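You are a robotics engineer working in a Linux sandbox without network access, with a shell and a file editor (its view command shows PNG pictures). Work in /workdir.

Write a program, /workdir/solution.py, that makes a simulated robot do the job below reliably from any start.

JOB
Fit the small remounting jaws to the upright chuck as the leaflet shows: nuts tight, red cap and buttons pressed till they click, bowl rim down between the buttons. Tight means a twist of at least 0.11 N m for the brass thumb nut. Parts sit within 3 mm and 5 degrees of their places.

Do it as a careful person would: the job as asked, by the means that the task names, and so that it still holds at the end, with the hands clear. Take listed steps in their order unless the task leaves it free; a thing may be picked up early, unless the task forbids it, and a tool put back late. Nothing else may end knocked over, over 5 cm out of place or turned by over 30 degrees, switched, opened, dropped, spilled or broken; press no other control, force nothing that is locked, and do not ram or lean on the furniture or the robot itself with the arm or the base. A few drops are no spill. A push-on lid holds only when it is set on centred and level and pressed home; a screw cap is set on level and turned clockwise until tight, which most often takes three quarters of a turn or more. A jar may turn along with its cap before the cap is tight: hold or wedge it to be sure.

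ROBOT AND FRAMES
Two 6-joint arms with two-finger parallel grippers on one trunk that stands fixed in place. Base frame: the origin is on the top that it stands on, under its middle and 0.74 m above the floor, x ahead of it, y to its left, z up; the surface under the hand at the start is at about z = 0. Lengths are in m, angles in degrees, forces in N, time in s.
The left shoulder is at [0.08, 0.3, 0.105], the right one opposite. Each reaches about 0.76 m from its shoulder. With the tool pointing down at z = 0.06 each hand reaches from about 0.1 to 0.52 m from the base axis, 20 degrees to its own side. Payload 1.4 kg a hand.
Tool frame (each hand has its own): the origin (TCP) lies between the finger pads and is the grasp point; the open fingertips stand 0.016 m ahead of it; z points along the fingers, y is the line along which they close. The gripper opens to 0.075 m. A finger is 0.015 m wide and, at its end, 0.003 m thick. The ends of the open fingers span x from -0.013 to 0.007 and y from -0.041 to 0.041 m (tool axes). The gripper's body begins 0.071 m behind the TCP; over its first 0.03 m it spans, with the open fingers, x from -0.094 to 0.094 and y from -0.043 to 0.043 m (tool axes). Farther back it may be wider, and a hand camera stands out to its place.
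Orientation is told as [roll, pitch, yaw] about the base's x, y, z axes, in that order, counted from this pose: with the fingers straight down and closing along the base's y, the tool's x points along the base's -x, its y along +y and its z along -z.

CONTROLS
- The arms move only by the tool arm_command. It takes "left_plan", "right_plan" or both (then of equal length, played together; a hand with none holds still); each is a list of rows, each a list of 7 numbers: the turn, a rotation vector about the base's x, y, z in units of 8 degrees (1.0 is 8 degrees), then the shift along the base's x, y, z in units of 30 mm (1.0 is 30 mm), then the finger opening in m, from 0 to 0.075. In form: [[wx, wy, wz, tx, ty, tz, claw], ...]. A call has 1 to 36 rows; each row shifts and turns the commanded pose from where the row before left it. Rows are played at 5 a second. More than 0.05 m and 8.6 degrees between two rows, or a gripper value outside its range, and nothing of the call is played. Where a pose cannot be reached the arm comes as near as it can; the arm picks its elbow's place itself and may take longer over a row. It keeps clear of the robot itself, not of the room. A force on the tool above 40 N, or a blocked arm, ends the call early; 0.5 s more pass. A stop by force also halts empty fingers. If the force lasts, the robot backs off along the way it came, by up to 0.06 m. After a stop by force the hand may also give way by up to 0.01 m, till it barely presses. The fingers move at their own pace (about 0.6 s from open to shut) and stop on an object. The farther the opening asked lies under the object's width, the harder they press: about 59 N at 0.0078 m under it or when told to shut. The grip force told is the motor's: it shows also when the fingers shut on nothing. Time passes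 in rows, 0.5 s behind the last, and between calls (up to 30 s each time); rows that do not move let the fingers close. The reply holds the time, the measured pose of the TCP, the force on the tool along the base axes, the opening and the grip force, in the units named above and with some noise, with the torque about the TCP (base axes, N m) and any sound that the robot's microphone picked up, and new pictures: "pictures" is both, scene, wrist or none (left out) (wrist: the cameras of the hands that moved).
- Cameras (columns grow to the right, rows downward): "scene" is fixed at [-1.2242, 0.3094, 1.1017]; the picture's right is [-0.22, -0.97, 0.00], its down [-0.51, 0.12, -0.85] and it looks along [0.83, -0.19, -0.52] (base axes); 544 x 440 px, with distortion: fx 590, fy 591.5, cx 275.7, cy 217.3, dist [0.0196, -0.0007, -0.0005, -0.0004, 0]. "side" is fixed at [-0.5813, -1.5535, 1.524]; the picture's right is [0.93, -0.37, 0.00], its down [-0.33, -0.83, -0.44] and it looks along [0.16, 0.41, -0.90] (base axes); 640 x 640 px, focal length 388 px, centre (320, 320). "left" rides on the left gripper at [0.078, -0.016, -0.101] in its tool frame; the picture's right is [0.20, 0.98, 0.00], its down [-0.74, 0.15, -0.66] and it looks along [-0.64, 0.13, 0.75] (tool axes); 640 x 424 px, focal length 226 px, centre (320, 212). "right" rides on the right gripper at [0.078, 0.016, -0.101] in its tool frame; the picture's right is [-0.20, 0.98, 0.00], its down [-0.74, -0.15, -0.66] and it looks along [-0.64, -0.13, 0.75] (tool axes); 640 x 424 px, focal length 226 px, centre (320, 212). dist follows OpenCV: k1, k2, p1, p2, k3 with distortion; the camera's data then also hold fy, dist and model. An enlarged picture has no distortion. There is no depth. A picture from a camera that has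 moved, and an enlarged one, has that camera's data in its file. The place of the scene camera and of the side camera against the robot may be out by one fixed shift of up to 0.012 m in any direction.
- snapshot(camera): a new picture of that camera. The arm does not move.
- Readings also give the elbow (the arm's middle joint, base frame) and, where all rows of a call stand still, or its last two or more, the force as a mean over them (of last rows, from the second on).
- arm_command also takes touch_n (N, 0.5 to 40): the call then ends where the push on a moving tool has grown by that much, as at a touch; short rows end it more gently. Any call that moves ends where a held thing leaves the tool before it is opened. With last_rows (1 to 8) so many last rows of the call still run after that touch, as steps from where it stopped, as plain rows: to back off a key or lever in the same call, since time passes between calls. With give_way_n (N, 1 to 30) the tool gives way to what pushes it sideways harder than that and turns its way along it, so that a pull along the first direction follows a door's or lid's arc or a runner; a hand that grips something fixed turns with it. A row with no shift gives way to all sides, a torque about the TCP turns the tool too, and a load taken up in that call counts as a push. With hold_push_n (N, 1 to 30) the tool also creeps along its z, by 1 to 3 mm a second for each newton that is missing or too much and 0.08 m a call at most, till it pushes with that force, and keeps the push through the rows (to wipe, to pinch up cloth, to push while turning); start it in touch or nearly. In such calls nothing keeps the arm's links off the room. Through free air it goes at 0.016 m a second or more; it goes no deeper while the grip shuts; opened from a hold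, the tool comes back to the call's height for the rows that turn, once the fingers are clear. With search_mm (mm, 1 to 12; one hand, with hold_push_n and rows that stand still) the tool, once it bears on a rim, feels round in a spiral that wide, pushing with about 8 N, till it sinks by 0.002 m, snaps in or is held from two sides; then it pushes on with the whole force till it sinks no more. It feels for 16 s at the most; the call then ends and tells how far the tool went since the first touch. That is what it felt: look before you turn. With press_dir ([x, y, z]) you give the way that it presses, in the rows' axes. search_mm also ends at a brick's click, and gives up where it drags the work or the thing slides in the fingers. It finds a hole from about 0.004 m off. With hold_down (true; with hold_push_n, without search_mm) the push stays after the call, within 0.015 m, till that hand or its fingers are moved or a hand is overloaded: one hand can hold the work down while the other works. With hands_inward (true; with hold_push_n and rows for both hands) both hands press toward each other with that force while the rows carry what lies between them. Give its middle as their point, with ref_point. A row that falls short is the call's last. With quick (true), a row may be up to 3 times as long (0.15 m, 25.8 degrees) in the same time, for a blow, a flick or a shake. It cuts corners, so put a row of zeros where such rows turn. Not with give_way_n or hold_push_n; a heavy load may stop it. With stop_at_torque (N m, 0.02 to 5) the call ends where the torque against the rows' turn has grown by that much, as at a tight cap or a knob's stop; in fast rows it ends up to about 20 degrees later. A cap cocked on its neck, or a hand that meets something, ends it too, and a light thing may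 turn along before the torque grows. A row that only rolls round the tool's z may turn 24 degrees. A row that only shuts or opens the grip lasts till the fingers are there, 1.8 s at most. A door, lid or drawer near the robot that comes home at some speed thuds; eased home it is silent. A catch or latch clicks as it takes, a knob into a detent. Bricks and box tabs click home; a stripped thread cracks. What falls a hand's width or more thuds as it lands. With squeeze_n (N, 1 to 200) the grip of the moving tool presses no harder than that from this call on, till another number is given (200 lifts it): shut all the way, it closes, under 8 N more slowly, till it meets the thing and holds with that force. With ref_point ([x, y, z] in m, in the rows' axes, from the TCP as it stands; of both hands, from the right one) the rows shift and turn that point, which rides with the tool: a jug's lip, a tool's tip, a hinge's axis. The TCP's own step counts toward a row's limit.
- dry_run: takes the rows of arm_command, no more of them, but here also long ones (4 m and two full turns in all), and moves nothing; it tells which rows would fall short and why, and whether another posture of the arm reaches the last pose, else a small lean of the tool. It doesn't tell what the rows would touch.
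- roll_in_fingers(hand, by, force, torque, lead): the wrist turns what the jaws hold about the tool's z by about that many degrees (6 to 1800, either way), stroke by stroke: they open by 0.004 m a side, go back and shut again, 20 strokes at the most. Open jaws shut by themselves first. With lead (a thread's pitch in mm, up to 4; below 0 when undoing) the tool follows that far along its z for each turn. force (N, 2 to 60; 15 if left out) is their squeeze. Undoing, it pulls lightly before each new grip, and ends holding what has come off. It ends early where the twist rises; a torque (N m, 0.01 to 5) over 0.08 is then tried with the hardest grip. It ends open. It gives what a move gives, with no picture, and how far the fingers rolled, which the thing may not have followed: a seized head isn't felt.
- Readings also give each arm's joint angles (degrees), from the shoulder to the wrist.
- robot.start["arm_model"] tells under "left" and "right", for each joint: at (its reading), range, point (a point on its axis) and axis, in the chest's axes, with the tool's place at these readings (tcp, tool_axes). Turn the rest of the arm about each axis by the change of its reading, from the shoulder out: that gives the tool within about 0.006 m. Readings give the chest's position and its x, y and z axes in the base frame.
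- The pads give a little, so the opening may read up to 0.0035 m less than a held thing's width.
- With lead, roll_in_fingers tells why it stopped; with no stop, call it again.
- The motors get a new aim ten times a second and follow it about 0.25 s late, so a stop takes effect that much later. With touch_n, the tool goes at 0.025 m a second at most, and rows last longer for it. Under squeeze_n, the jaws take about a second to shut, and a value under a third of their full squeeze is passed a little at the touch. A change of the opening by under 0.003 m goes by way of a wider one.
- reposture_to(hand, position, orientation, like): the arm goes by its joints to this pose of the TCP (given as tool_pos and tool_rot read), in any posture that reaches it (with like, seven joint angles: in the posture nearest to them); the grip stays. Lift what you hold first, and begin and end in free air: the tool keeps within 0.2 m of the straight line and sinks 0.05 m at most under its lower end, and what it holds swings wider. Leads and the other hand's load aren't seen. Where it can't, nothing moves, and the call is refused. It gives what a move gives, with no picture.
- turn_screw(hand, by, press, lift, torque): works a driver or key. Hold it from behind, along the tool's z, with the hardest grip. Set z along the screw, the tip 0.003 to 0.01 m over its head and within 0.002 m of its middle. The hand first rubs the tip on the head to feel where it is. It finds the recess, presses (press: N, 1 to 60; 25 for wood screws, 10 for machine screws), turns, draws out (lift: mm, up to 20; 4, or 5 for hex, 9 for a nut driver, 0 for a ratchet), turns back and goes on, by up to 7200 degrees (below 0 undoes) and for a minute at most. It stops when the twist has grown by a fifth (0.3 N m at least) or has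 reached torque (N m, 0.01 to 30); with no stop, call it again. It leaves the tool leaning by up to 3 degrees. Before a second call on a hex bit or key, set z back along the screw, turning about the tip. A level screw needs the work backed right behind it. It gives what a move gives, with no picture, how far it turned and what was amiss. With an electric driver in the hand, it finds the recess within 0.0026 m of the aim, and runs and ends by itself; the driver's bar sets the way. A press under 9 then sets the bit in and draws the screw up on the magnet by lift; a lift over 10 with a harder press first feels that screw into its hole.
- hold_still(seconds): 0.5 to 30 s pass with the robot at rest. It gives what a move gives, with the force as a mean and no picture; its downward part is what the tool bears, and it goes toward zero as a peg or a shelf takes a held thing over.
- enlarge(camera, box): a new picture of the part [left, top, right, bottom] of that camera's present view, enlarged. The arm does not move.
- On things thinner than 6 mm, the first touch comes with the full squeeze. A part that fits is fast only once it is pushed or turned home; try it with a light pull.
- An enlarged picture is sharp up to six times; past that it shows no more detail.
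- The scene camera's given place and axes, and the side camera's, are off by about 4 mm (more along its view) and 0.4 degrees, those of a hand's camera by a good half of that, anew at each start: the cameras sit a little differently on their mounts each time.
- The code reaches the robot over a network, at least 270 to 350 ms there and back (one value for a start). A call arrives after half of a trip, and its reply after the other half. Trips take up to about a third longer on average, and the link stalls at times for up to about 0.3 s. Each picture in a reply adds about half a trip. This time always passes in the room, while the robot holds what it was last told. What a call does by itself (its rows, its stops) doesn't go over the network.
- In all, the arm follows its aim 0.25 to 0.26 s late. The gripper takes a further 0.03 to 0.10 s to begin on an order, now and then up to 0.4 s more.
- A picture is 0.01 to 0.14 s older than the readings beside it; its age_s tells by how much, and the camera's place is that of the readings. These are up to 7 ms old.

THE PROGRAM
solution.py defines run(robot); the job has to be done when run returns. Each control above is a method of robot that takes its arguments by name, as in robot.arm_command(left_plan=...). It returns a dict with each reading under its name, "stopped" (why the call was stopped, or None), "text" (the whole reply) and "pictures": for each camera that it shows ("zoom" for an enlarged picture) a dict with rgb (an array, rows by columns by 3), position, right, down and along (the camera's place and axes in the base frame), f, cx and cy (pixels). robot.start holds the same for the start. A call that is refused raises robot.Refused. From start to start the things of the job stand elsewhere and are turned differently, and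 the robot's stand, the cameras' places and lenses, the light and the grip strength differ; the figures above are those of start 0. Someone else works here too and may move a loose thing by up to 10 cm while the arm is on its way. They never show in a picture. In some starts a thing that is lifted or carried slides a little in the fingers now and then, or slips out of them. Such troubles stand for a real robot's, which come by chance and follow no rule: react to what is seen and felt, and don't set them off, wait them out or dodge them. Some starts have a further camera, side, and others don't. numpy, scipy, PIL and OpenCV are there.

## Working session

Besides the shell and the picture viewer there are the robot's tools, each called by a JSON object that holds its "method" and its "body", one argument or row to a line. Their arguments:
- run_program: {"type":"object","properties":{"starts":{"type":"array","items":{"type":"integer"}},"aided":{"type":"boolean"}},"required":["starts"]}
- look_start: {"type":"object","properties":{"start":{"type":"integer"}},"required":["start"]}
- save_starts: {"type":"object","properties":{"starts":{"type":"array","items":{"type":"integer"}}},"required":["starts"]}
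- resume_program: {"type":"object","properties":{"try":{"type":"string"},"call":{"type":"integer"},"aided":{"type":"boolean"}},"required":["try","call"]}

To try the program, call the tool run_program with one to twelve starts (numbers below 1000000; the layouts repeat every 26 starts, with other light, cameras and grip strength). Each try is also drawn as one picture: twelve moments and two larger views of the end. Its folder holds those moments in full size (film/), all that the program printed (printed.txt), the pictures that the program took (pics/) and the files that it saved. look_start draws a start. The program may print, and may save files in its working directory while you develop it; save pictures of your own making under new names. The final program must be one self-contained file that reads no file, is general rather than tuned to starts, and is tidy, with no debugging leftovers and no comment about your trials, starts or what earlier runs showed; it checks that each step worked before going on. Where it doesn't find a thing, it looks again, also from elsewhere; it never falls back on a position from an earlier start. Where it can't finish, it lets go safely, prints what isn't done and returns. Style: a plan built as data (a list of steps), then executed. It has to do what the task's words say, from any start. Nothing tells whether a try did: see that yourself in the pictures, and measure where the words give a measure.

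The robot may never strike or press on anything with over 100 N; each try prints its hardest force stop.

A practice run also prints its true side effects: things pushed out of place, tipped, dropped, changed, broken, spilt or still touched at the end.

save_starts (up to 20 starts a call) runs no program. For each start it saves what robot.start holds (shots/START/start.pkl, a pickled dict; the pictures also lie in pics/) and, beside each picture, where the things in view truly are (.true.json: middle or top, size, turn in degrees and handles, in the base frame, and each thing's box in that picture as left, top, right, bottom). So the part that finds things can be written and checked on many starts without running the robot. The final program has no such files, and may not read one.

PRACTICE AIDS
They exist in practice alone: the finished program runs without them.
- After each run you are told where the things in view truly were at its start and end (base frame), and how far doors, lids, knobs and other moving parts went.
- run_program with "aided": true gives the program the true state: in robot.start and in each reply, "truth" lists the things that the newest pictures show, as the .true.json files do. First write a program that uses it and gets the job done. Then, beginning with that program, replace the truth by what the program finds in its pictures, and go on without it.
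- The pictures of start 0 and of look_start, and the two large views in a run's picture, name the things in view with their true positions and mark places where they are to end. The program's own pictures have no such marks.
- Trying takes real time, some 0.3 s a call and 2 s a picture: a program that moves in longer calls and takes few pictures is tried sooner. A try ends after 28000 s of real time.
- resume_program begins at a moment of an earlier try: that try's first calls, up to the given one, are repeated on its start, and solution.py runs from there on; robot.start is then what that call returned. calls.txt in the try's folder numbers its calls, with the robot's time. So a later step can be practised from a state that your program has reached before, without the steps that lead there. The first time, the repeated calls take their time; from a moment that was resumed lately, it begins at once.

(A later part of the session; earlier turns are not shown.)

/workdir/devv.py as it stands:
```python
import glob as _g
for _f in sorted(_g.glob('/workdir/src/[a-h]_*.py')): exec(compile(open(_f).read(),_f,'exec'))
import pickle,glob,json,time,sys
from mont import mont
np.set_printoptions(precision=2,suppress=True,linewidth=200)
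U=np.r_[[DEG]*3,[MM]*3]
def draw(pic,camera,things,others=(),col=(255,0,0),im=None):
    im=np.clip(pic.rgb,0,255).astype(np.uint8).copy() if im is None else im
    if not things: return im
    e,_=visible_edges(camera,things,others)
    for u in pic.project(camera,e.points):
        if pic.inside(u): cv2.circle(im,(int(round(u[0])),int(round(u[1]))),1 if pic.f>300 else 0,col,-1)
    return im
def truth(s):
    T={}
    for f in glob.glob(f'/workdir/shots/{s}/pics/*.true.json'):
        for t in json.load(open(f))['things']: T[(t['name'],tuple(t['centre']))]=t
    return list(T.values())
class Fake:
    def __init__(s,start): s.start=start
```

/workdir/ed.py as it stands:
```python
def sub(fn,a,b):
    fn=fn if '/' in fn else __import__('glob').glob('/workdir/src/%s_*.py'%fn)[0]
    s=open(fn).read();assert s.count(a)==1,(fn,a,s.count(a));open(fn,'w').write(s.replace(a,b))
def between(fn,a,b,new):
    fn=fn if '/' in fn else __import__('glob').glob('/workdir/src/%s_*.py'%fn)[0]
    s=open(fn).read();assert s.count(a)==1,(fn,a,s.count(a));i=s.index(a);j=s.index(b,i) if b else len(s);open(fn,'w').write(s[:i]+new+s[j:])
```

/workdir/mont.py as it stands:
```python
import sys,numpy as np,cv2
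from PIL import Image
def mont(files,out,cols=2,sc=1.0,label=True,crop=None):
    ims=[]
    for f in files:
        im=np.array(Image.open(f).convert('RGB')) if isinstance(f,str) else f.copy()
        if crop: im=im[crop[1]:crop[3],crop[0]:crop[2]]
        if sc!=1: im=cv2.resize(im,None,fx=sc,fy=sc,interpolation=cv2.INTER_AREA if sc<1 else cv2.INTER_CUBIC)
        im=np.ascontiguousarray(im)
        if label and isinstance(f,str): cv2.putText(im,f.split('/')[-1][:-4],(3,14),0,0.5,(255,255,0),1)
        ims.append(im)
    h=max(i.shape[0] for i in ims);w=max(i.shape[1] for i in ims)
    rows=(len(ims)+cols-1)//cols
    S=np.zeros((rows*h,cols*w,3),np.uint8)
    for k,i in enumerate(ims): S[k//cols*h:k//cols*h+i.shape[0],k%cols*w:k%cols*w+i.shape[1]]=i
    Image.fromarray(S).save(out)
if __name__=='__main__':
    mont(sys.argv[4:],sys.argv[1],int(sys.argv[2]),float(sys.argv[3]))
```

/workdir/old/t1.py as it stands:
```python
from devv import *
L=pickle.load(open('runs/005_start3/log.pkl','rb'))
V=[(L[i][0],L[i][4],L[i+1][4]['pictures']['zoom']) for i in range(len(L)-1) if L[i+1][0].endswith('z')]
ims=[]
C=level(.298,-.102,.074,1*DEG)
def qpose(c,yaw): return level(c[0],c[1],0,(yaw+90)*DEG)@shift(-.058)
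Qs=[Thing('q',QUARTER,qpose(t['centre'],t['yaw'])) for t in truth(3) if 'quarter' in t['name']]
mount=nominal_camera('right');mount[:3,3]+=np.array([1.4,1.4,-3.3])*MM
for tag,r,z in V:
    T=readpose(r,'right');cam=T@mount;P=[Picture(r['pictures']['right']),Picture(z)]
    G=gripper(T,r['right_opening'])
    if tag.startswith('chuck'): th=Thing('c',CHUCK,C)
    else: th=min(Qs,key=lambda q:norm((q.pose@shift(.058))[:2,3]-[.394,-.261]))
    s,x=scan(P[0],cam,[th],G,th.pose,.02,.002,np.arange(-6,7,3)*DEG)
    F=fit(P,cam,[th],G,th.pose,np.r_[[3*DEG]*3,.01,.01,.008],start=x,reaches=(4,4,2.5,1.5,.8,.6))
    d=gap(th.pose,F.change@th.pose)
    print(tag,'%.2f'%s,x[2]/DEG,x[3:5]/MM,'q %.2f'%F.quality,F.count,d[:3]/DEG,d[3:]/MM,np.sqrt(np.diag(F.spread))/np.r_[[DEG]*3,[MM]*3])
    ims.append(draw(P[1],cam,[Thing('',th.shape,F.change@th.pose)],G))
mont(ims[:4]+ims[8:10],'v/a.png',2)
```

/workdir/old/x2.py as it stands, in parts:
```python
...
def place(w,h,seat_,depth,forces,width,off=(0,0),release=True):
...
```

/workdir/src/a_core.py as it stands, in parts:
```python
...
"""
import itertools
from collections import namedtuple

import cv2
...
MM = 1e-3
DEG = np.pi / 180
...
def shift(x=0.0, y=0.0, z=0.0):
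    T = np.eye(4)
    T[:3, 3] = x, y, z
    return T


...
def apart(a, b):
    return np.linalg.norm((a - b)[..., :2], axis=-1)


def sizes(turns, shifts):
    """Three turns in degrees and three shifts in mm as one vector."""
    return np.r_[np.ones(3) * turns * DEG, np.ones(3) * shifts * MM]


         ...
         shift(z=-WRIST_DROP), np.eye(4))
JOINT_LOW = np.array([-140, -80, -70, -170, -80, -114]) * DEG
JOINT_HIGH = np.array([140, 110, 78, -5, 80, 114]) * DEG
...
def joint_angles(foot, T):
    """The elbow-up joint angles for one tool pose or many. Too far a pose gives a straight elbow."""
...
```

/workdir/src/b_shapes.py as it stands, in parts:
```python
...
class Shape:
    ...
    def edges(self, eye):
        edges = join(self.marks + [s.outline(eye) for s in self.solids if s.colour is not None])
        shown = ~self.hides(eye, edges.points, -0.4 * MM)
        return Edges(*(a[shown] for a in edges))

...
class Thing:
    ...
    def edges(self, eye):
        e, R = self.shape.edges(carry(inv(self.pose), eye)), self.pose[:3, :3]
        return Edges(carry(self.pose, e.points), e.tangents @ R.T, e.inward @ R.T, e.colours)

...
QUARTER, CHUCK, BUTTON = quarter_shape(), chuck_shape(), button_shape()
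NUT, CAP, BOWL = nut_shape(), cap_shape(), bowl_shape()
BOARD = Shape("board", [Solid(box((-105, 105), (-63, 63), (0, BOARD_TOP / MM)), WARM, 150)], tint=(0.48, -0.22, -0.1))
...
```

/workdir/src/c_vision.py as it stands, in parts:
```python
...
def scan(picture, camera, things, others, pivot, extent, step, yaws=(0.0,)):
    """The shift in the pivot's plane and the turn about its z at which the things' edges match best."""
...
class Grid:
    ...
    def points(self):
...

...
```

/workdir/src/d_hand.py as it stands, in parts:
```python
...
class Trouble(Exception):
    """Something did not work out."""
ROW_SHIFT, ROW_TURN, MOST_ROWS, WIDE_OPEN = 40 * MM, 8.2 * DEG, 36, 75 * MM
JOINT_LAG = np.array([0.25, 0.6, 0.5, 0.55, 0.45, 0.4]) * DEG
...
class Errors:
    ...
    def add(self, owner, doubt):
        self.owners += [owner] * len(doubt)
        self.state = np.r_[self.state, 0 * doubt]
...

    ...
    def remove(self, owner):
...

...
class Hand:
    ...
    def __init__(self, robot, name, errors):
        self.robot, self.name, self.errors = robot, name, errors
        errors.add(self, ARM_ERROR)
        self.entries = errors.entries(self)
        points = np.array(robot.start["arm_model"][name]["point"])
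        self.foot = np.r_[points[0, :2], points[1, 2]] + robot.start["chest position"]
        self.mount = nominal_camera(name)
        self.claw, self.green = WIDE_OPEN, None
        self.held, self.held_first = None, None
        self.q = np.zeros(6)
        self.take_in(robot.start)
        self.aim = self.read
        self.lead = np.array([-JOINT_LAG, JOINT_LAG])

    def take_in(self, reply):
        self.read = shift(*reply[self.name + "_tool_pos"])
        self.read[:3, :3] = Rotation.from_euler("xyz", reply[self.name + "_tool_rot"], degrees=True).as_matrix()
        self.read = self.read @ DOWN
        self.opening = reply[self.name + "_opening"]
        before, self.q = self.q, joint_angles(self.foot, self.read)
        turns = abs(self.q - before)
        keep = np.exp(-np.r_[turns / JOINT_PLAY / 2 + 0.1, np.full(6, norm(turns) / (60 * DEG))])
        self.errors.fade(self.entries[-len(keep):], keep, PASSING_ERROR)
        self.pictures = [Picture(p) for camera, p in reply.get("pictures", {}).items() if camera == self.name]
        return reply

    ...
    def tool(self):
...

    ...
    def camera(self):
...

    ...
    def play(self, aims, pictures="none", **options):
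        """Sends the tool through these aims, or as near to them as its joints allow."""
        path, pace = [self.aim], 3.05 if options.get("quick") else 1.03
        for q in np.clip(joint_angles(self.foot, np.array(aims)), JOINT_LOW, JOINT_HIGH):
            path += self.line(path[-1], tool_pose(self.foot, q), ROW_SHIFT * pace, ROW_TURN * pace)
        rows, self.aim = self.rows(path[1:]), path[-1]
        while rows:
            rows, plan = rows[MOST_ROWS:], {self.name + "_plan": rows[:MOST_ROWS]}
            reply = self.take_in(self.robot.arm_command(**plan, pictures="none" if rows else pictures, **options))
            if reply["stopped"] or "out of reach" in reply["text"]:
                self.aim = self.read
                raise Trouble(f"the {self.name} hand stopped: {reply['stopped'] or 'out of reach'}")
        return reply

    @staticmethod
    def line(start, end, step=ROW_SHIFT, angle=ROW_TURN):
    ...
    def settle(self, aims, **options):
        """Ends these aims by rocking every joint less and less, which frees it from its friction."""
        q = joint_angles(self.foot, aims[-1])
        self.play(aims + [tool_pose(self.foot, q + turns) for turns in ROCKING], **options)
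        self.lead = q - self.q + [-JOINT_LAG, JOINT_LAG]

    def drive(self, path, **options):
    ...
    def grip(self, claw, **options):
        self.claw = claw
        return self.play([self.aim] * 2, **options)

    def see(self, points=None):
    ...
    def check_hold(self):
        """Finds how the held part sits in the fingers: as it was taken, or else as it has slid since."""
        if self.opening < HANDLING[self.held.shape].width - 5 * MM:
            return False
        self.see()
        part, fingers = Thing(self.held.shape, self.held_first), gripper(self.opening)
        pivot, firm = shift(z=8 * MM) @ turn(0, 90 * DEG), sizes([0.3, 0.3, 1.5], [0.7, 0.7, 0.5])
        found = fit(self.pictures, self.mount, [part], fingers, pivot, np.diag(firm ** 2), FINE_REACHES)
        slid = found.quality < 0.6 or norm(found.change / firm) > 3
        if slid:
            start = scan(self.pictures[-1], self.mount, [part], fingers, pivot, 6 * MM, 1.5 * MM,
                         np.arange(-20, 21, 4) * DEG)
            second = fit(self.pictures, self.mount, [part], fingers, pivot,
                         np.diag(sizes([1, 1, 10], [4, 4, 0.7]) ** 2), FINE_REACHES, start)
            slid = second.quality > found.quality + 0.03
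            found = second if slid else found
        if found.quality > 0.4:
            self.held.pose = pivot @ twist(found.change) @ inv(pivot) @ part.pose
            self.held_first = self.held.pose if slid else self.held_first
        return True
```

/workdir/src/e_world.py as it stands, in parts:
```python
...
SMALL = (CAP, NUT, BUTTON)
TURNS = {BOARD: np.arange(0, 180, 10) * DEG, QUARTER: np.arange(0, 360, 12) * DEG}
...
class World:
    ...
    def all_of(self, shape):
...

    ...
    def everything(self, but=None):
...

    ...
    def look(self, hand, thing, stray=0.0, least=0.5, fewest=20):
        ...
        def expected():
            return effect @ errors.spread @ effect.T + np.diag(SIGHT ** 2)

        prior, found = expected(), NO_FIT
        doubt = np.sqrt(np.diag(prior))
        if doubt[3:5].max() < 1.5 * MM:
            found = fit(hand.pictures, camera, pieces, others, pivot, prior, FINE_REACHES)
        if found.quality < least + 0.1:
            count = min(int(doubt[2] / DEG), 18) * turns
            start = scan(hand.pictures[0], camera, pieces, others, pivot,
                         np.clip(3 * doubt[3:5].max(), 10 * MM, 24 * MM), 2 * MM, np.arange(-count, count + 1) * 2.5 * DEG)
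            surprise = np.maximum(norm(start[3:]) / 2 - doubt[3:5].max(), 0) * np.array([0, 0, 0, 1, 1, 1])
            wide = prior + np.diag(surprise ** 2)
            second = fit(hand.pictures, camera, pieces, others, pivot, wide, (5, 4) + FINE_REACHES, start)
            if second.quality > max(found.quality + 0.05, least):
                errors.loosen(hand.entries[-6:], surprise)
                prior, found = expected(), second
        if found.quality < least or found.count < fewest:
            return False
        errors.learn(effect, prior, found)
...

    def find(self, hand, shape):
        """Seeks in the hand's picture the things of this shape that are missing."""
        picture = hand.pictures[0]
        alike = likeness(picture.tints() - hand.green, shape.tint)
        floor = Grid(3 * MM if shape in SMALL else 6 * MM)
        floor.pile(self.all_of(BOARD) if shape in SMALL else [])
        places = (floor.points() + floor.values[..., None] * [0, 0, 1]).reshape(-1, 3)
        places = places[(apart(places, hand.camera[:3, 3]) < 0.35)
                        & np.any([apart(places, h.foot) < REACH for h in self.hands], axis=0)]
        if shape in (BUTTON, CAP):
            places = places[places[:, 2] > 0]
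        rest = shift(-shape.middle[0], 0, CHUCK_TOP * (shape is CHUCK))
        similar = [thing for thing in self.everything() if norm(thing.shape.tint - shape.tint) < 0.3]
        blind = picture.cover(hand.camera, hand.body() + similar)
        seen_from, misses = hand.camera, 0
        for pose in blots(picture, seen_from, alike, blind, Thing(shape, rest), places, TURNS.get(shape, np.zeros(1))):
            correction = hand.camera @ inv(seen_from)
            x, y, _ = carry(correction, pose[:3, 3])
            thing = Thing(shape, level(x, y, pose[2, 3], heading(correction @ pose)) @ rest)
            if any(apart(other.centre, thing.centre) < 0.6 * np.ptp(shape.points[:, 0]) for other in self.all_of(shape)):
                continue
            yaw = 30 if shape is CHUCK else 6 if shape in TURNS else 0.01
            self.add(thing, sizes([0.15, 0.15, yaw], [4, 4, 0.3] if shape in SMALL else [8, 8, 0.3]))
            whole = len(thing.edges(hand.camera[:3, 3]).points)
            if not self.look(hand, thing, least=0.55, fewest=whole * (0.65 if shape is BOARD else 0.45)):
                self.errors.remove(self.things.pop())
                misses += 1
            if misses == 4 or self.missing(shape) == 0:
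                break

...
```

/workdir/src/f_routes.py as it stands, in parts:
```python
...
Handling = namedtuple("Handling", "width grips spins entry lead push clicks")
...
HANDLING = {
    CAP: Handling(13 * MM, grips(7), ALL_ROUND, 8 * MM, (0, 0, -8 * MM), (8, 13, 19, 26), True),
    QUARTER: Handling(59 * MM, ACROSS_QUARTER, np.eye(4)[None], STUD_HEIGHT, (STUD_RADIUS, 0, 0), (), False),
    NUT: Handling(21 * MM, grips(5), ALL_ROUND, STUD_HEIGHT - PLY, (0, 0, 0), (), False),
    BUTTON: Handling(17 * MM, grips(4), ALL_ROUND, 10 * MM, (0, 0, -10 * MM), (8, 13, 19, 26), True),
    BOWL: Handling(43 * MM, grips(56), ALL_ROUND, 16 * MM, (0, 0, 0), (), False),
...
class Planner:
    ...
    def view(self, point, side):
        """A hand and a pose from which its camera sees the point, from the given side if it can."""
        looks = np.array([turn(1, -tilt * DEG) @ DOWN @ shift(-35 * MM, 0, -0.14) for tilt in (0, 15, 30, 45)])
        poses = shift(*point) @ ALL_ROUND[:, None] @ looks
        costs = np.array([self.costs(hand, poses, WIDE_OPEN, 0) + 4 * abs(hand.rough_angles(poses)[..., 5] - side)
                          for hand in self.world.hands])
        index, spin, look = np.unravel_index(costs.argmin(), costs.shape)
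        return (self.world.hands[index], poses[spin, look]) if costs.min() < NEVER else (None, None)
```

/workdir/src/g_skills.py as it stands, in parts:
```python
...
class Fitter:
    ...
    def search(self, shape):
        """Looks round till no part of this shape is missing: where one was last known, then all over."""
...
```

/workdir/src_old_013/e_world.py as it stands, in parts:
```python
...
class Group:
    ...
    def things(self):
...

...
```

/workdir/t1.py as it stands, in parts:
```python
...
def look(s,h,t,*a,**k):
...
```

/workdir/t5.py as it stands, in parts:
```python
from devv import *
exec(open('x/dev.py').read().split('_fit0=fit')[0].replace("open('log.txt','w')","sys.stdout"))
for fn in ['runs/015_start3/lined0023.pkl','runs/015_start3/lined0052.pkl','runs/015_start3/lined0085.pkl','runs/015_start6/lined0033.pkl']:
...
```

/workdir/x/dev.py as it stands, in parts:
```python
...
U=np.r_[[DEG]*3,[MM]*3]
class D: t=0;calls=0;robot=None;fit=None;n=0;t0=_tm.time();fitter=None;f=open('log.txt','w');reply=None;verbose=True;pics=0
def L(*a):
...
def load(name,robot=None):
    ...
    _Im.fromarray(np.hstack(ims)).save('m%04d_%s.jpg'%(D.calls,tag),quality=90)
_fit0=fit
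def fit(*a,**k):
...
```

View /workdir/v/a.png

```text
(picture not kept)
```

```bash
cd /workdir; cat > t8.py <<'E'
from devv import *
exec(open('x/dev.py').read().split('_fit0=fit')[0].replace("open('log.txt','w')","sys.stdout"))
for fn in ['runs/023_start6/pick0162.pkl','runs/023_start6/pick0169.pkl','runs/023_start6/pick0195.pkl']:
    f=load(fn);w=f.world;h=w.hands[1]
    print(fn,'q',h.q/DEG,'goal',f.goal[1]/DEG,'aim',joint_angles(h.foot,h.aim)/DEG,'\n lead',h.lead/DEG,'tool',h.tool[:3,3]/MM,'op',h.opening)
    print([ (t.centre/MM).round() for t in w.all_of(BUTTON)])
E
python3 t8.py; sed -n '156,170p' runs/023_start6/calls.txt; ls runs/023_start6/pics | sed -n '1,400p' | grep -E "png" | tr '\n' ' ' | cut -c1-1500
```

```text
runs/023_start6/pick0162.pkl q [ 65.68  48.71 -37.21 -24.8   -2.39 -22.17] goal [ 65.4   54.64 -48.2  -20.76  -3.06 -22.51] aim [ 66.35  48.03 -33.85 -27.29  -3.29 -22.64] 
 lead [[ 0.35 -7.62 13.85 -7.17 -0.73 -0.69]
 [ 0.98 -6.14 15.13 -5.79 -0.04 -0.08]] tool [263.48 136.94  36.24] op 0.0
[array([269., 216.,  21.]), array([302., 190.,  21.]), array([243., 183.,  21.]), array([328., 223.,  21.]), array([277., 157.,  21.]), array([295., 249.,  21.]), array([218., 149.,  21.])]
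runs/023_start6/pick0169.pkl q [ 65.97  47.33 -34.5  -26.45   5.85  21.67] goal [ 66.13  54.49 -48.07 -20.82   5.73  21.42] aim [ 65.97  47.33 -34.5  -26.45   5.85  21.67] 
 lead [[ 0.08 -8.46 13.79 -7.63  0.11 -0.73]
 [ 0.59 -7.26 14.79 -6.53  0.97  0.07]] tool [268.33 133.01  34.28] op 0.033
[array([269., 216.,  21.]), array([303., 190.,  21.]), array([243., 183.,  21.]), array([328., 223.,  21.]), array([278., 157.,  21.]), array([295., 249.,  21.]), array([218., 149.,  21.])]
runs/023_start6/pick0195.pkl q [ 65.06  55.5  -49.6  -16.88  -8.21 -51.35] goal [ 65.02  55.34 -49.69 -17.01  -8.47 -51.64] aim [ 65.05  56.36 -49.77 -17.14  -8.12 -51.25] 
 lead [[-0.4  -0.58 -1.32 -0.23 -0.3  -0.32]
 [ 0.1   0.91 -0.21  0.76  0.26  0.31]] tool [274.21 155.29  36.59] op 0.0161
[array([269., 216.,  21.]), array([303., 190.,  21.]), array([244., 182.,  21.]), array([328., 223.,  21.]), array([295., 249.,  21.]), array([218., 148.,  21.])]
156 299.3 s dry_run
157 305.3 s arm_command
158 305.7 s enlarge
159 307.6 s arm_command
160 309.1 s arm_command
161 310.5 s arm_command
162 312.0 s arm_command
163 313.7 s arm_command
164 314.1 s dry_run
165 320.5 s arm_command
166 321.0 s enlarge
167 322.6 s arm_command
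168 324.1 s arm_command
169 325.3 s arm_command
170 325.7 s dry_run
000_left.png 000_right.png 000_scene.png 000_side.png 001_zoom.png 002_zoom.png 005_left.png 006_left.png 008_left.png 009_left.png 012_right.png 014_right.png 015_right.png 017_right.png 020_right.png 022_zoom.png 026_right.png 028_zoom.png 031_right.png 033_zoom.png 034_right.png 035_zoom.png 036_right.png 037_zoom.png 038_right.png 040_zoom.png 048_right.png 050_zoom.png 052_right.png 054_zoom.png 057_right.png 059_zoom.png 062_right.png 064_zoom.png 065_right.png 066_zoom.png 067_right.png 068_zoom.png 069_right.png 070_zoom.png 072_right.png 073_zoom.png 074_right.png 075_zoom.png 081_right.png 082_zoom.png 084_right.png 086_zoom.png 090_right.png 091_zoom.png 095_right.png 096_zoom.png 097_right.png 099_zoom.png 100_right.png 101_zoom.png 102_right.png 103_zoom.png 104_right.png 105_zoom.png 106_right.png 107_zoom.png 116_right.png 117_zoom.png 119_right.png 121_zoom.png 150_right.png 151_zoom.png 154_right.png 155_zoom.png 157_right.png 159_right.png 160_zoom.png 163_right.png 164_zoom.png 167_right.png 168_zoom.png 169_right.png 170_zoom.png 172_right.png 173_zoom.png 174_right.png 175_zoom.png 185_right.png 186_zoom.png 188_right.png 189_zoom.png 194_right.png 197_right.png 198_zoom.png 203_right.png 205_zoom.png 207_right.png 208_zoom.png 210_right.png 212_right.png 213_zoom.png 218_right.png 219_zoom.png 221_right.png 223_right.png 224_zoom.png 229_right.png 230_zoom.png 233_left.png 238_right.png 239_zoom.png 243_right.png 244_zoom.png 248_left.png 252_right.png 2
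```

```bash
cd /workdir; ls runs/023_start4/pics/*.png | sed -n '14,26p' | tr '\n' ' '; python3 mont.py v/a.png 3 0.6 $(ls runs/023_start4/pics/*.png | sed -n '17,22p'); cat t1.py
```

```text
runs/023_start4/pics/018_right.png runs/023_start4/pics/021_right.png runs/023_start4/pics/023_zoom.png runs/023_start4/pics/026_left.png runs/023_start4/pics/028_left.png runs/023_start4/pics/029_left.png runs/023_start4/pics/033_right.png runs/023_start4/pics/036_left.png runs/023_start4/pics/038_left.png runs/023_start4/pics/041_right.png runs/023_start4/pics/043_right.png runs/023_start4/pics/045_right.png runs/023_start4/pics/046_right.png from devv import *
import devv
V='-v' in sys.argv
_fit=devv.fit
last=[None]
def lfit(*a,**k):
    f=_fit(*a,**k);last[0]=f;return f
devv.fit=lfit
_look=World.look
def look(s,h,t,*a,**k):
    p=t.centre;r=_look(s,h,t,*a,**k)
    if V and (t.shape not in SMALL or not r): print('     ',t.shape.name,p[:2].round(3),r,'q%.2f'%last[0].quality,last[0].count,last[0].change/U)
    return r
World.look=look
def survey(s,ims=None):
    st,D,M=pickle.load(open(f'runs/014_start{s}/log.pkl','rb'))
    w=World(Fake(st));H={h.name:h for h in w.hands}
    for h,m in zip(w.hands,M): h.mount=m
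    seq=[('left',st)]+[d for d in D if d[0]=='left']+[('right',st)]+[d for d in D if d[0]=='right']
    for n,r in seq:
        h=H[n];h.take_in(r);old=list(w.things);w.take_stock(h)
        print(n[0],''.join(t.shape.name[:3]+' ' for t in w.things if t not in old).replace('but ','b').replace('nut ','n'),end='\n' if V else '| ')
        if ims is not None: ims.append(draw(h.pictures[0],h.camera,w.everything(),h.body()))
    return w
if __name__=='__main__':
  for s in [int(a) for a in sys.argv[1:] if a.isdigit()]:
    ims=[];t0=time.time();w=survey(s,ims)
    print('\n',s,'%.1fs'%(time.time()-t0),{k.name:w.missing(k) for k in STOCK if w.missing(k)},end=' ')
    T=truth(s);print('err',[(t.shape.name[:3],round(min(apart(np.array(u['centre']),t.centre) for u in T)/MM)) for t in w.things if t.shape in (QUARTER,BOWL)],[c.pose[:2,3].round(3) for c in w.all_of(CHUCK)])
  mont(ims,'v/a.png',3,0.75)
```

View /workdir/v/a.png

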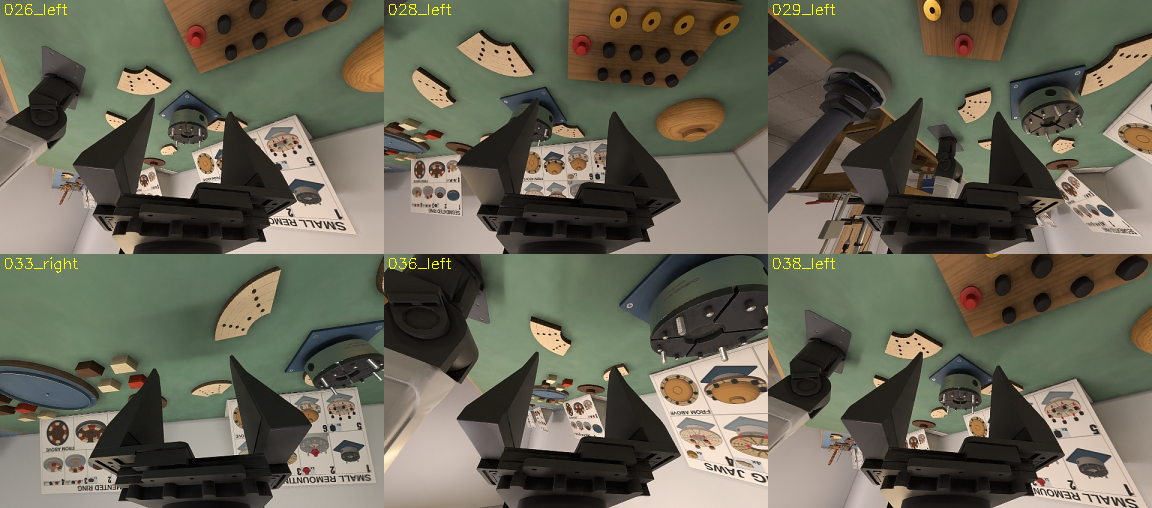

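```bash
cd /workdir; cp -r src src_old_023; cat > /tmp/p.py <<'E'
import sys; sys.path.insert(0,'/workdir')
from ed import *
sub('a','[-140, -80, -70, -170, -80, -114]','[-140, -80, -61, -170, -80, -114]')
# hand
sub('d','''        self.claw, self.green = WIDE_OPEN, None
''','''        self.claw, self.green, self.clicked = WIDE_OPEN, None, False
''')
sub('d','''        self.opening = reply[self.name + "_opening"]
''','''        self.opening, self.squeeze = reply[self.name + "_opening"], reply[self.name + "_finger_force"]
        self.clicked |= bool(re.search(r"heard.*(snap|click)", reply["text"]))
''')
sub('a','import itertools\n','import itertools\nimport re\n')
sub('d','''            if reply["stopped"] or "out of reach" in reply["text"]:
                self.aim = self.read
                raise Trouble(f"the {self.name} hand stopped: {reply['stopped'] or 'out of reach'}")
''','''            if reply["stopped"] or "out of reach" in reply["text"]:
                self.aim = self.read
                if self.held or "left the tool" not in reply["text"]:
                    raise Trouble(f"the {self.name} hand stopped: {reply['stopped'] or 'out of reach'}")
                break
''')
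sub('d','''        self.lead = q - self.q + [-JOINT_LAG, JOINT_LAG]
''','''        droop = q - self.q
        self.lead = droop * (abs(droop).max() < 3 * DEG) + [-JOINT_LAG, JOINT_LAG]
''')
sub('d','''        self.claw = claw
        return self.play([self.aim] * 2, **options)
''','''        """Opens or shuts the fingers, and waits till they have got there or press on something."""
        self.claw = claw
        for _ in range(4):
            before = self.opening
            self.play([self.aim] * 2, **options)
            if abs(self.opening - claw) < 2 * MM or abs(self.opening - before) < 0.5 * MM or claw == 0 and self.squeeze > 25:
                break
''')
sub('d','slid = second.quality > found.quality + 0.03','slid = second.quality > found.quality + 0.08')
# world
sub('e','''            count = min(int(doubt[2] / DEG), 18) * turns
            start = scan(hand.pictures[0], camera, pieces, others, pivot,
                         np.clip(3 * doubt[3:5].max(), 10 * MM, 24 * MM), 2 * MM, np.arange(-count, count + 1) * 2.5 * DEG)
''','''            count = min(int(doubt[2] / DEG), 18 if thing.shape is CHUCK else 6) * turns
            extent = np.clip(3 * doubt[3:5].max(), 10 * MM, 20 * MM if thing.shape in SMALL else 36 * MM)
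            start = scan(hand.pictures[0], camera, pieces, others, pivot, extent, max(2 * MM, extent / 14),
                         np.arange(-count, count + 1) * 2.5 * DEG)
''')
sub('e','''            if any(apart(other.centre, thing.centre) < 0.6 * np.ptp(shape.points[:, 0]) for other in self.all_of(shape)):
                continue
            yaw = 30 if shape is CHUCK else 6 if shape in TURNS else 0.01
            self.add(thing, sizes([0.15, 0.15, yaw], [4, 4, 0.3] if shape in SMALL else [8, 8, 0.3]))
            whole = len(thing.edges(hand.camera[:3, 3]).points)
            if not self.look(hand, thing, least=0.55, fewest=whole * (0.65 if shape is BOARD else 0.45)):
                self.errors.remove(self.things.pop())
                misses += 1
''','''            if self.doubles(thing):
                continue
            self.add(thing, sizes([0.15, 0.15, 0.01], 0.3))
            whole = len(thing.edges(hand.camera[:3, 3]).points)
            seen = self.look(hand, thing, 0.1, 0.55, whole * (0.65 if shape is BOARD else 0.45))
            if not seen or self.doubles(thing):
                self.errors.remove(self.things.pop())
                misses += 1
''')
sub('e','''    def find(self, hand, shape):
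''','''    def doubles(self, thing):
        """Whether a like thing is already known at this one's place."""
        size = max(0.45 * np.ptp(thing.shape.points[:, 1]), 12 * MM)
        return any(other is not thing and other.shape is thing.shape and apart(other.centre, thing.centre) < size
                   for other in self.everything())

    def find(self, hand, shape):
''')
# planner
sub('f','DOWN @ shift(-35 * MM, 0, -0.14) for tilt','DOWN @ shift(-5 * MM, 0, -0.15) for tilt')
sub('f','BUTTON: Handling(17 * MM','BUTTON: Handling(16.5 * MM')
sub('f','(8, 13, 19, 26), True),\n    QUARTER','(9, 14, 20, 27), True),\n    QUARTER')
sub('f','(8, 13, 19, 26), True),\n    BOWL','(9, 14, 20, 27), True),\n    BOWL')
E
python3 /tmp/p.py; python3 t1.py 0 1 2 3 4 5 6 7 8 9 10 11 2>&1 | grep -v '^l' | cut -c1-200
```

```text
 0 10.3s {} err [('qua', 11), ('bow', 13), ('qua', 6), ('qua', 10), ('qua', 12)] [array([ 0.35, -0.15])]
 1 24.4s {} err [('qua', 12), ('bow', 12), ('qua', 17), ('qua', 18), ('qua', 16)] [array([ 0.33, -0.16])]
 2 21.2s {} err [('bow', 7), ('qua', 8), ('qua', 10), ('qua', 10), ('qua', 8)] [array([ 0.3 , -0.16])]
 3 22.1s {} err [('qua', 7), ('bow', 10), ('qua', 11), ('qua', 9), ('qua', 4)] [array([ 0.29, -0.11])]
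 4 19.2s {} err [('bow', 11), ('qua', 12), ('qua', 9), ('qua', 17), ('qua', 13)] [array([ 0.35, -0.15])]
 5 36.9s {} err [('bow', 2), ('qua', 3), ('qua', 5), ('qua', 4), ('qua', 2)] [array([ 0.35, -0.16])]
 6 10.0s {} err [('qua', 3), ('bow', 1), ('qua', 7), ('qua', 7), ('qua', 6)] [array([ 0.34, -0.06])]
 7 12.4s {} err [('qua', 7), ('bow', 13), ('qua', 3), ('qua', 6), ('qua', 4)] [array([ 0.34, -0.06])]
 8 16.0s {} err [('bow', 13), ('qua', 6), ('qua', 4), ('qua', 4), ('qua', 2)] [array([ 0.35, -0.16])]
 9 25.0s {} err [('bow', 10), ('qua', 3), ('qua', 5), ('qua', 13), ('qua', 12)] [array([ 0.35, -0.16])]
 10 11.2s {} err [('qua', 14), ('bow', 12), ('qua', 15), ('qua', 19), ('qua', 19)] [array([ 0.33, -0.07])]
 11 11.2s {} err [('bow', 12), ('qua', 3), ('qua', 5), ('qua', 8), ('qua', 10)] [array([ 0.35, -0.07])]
```

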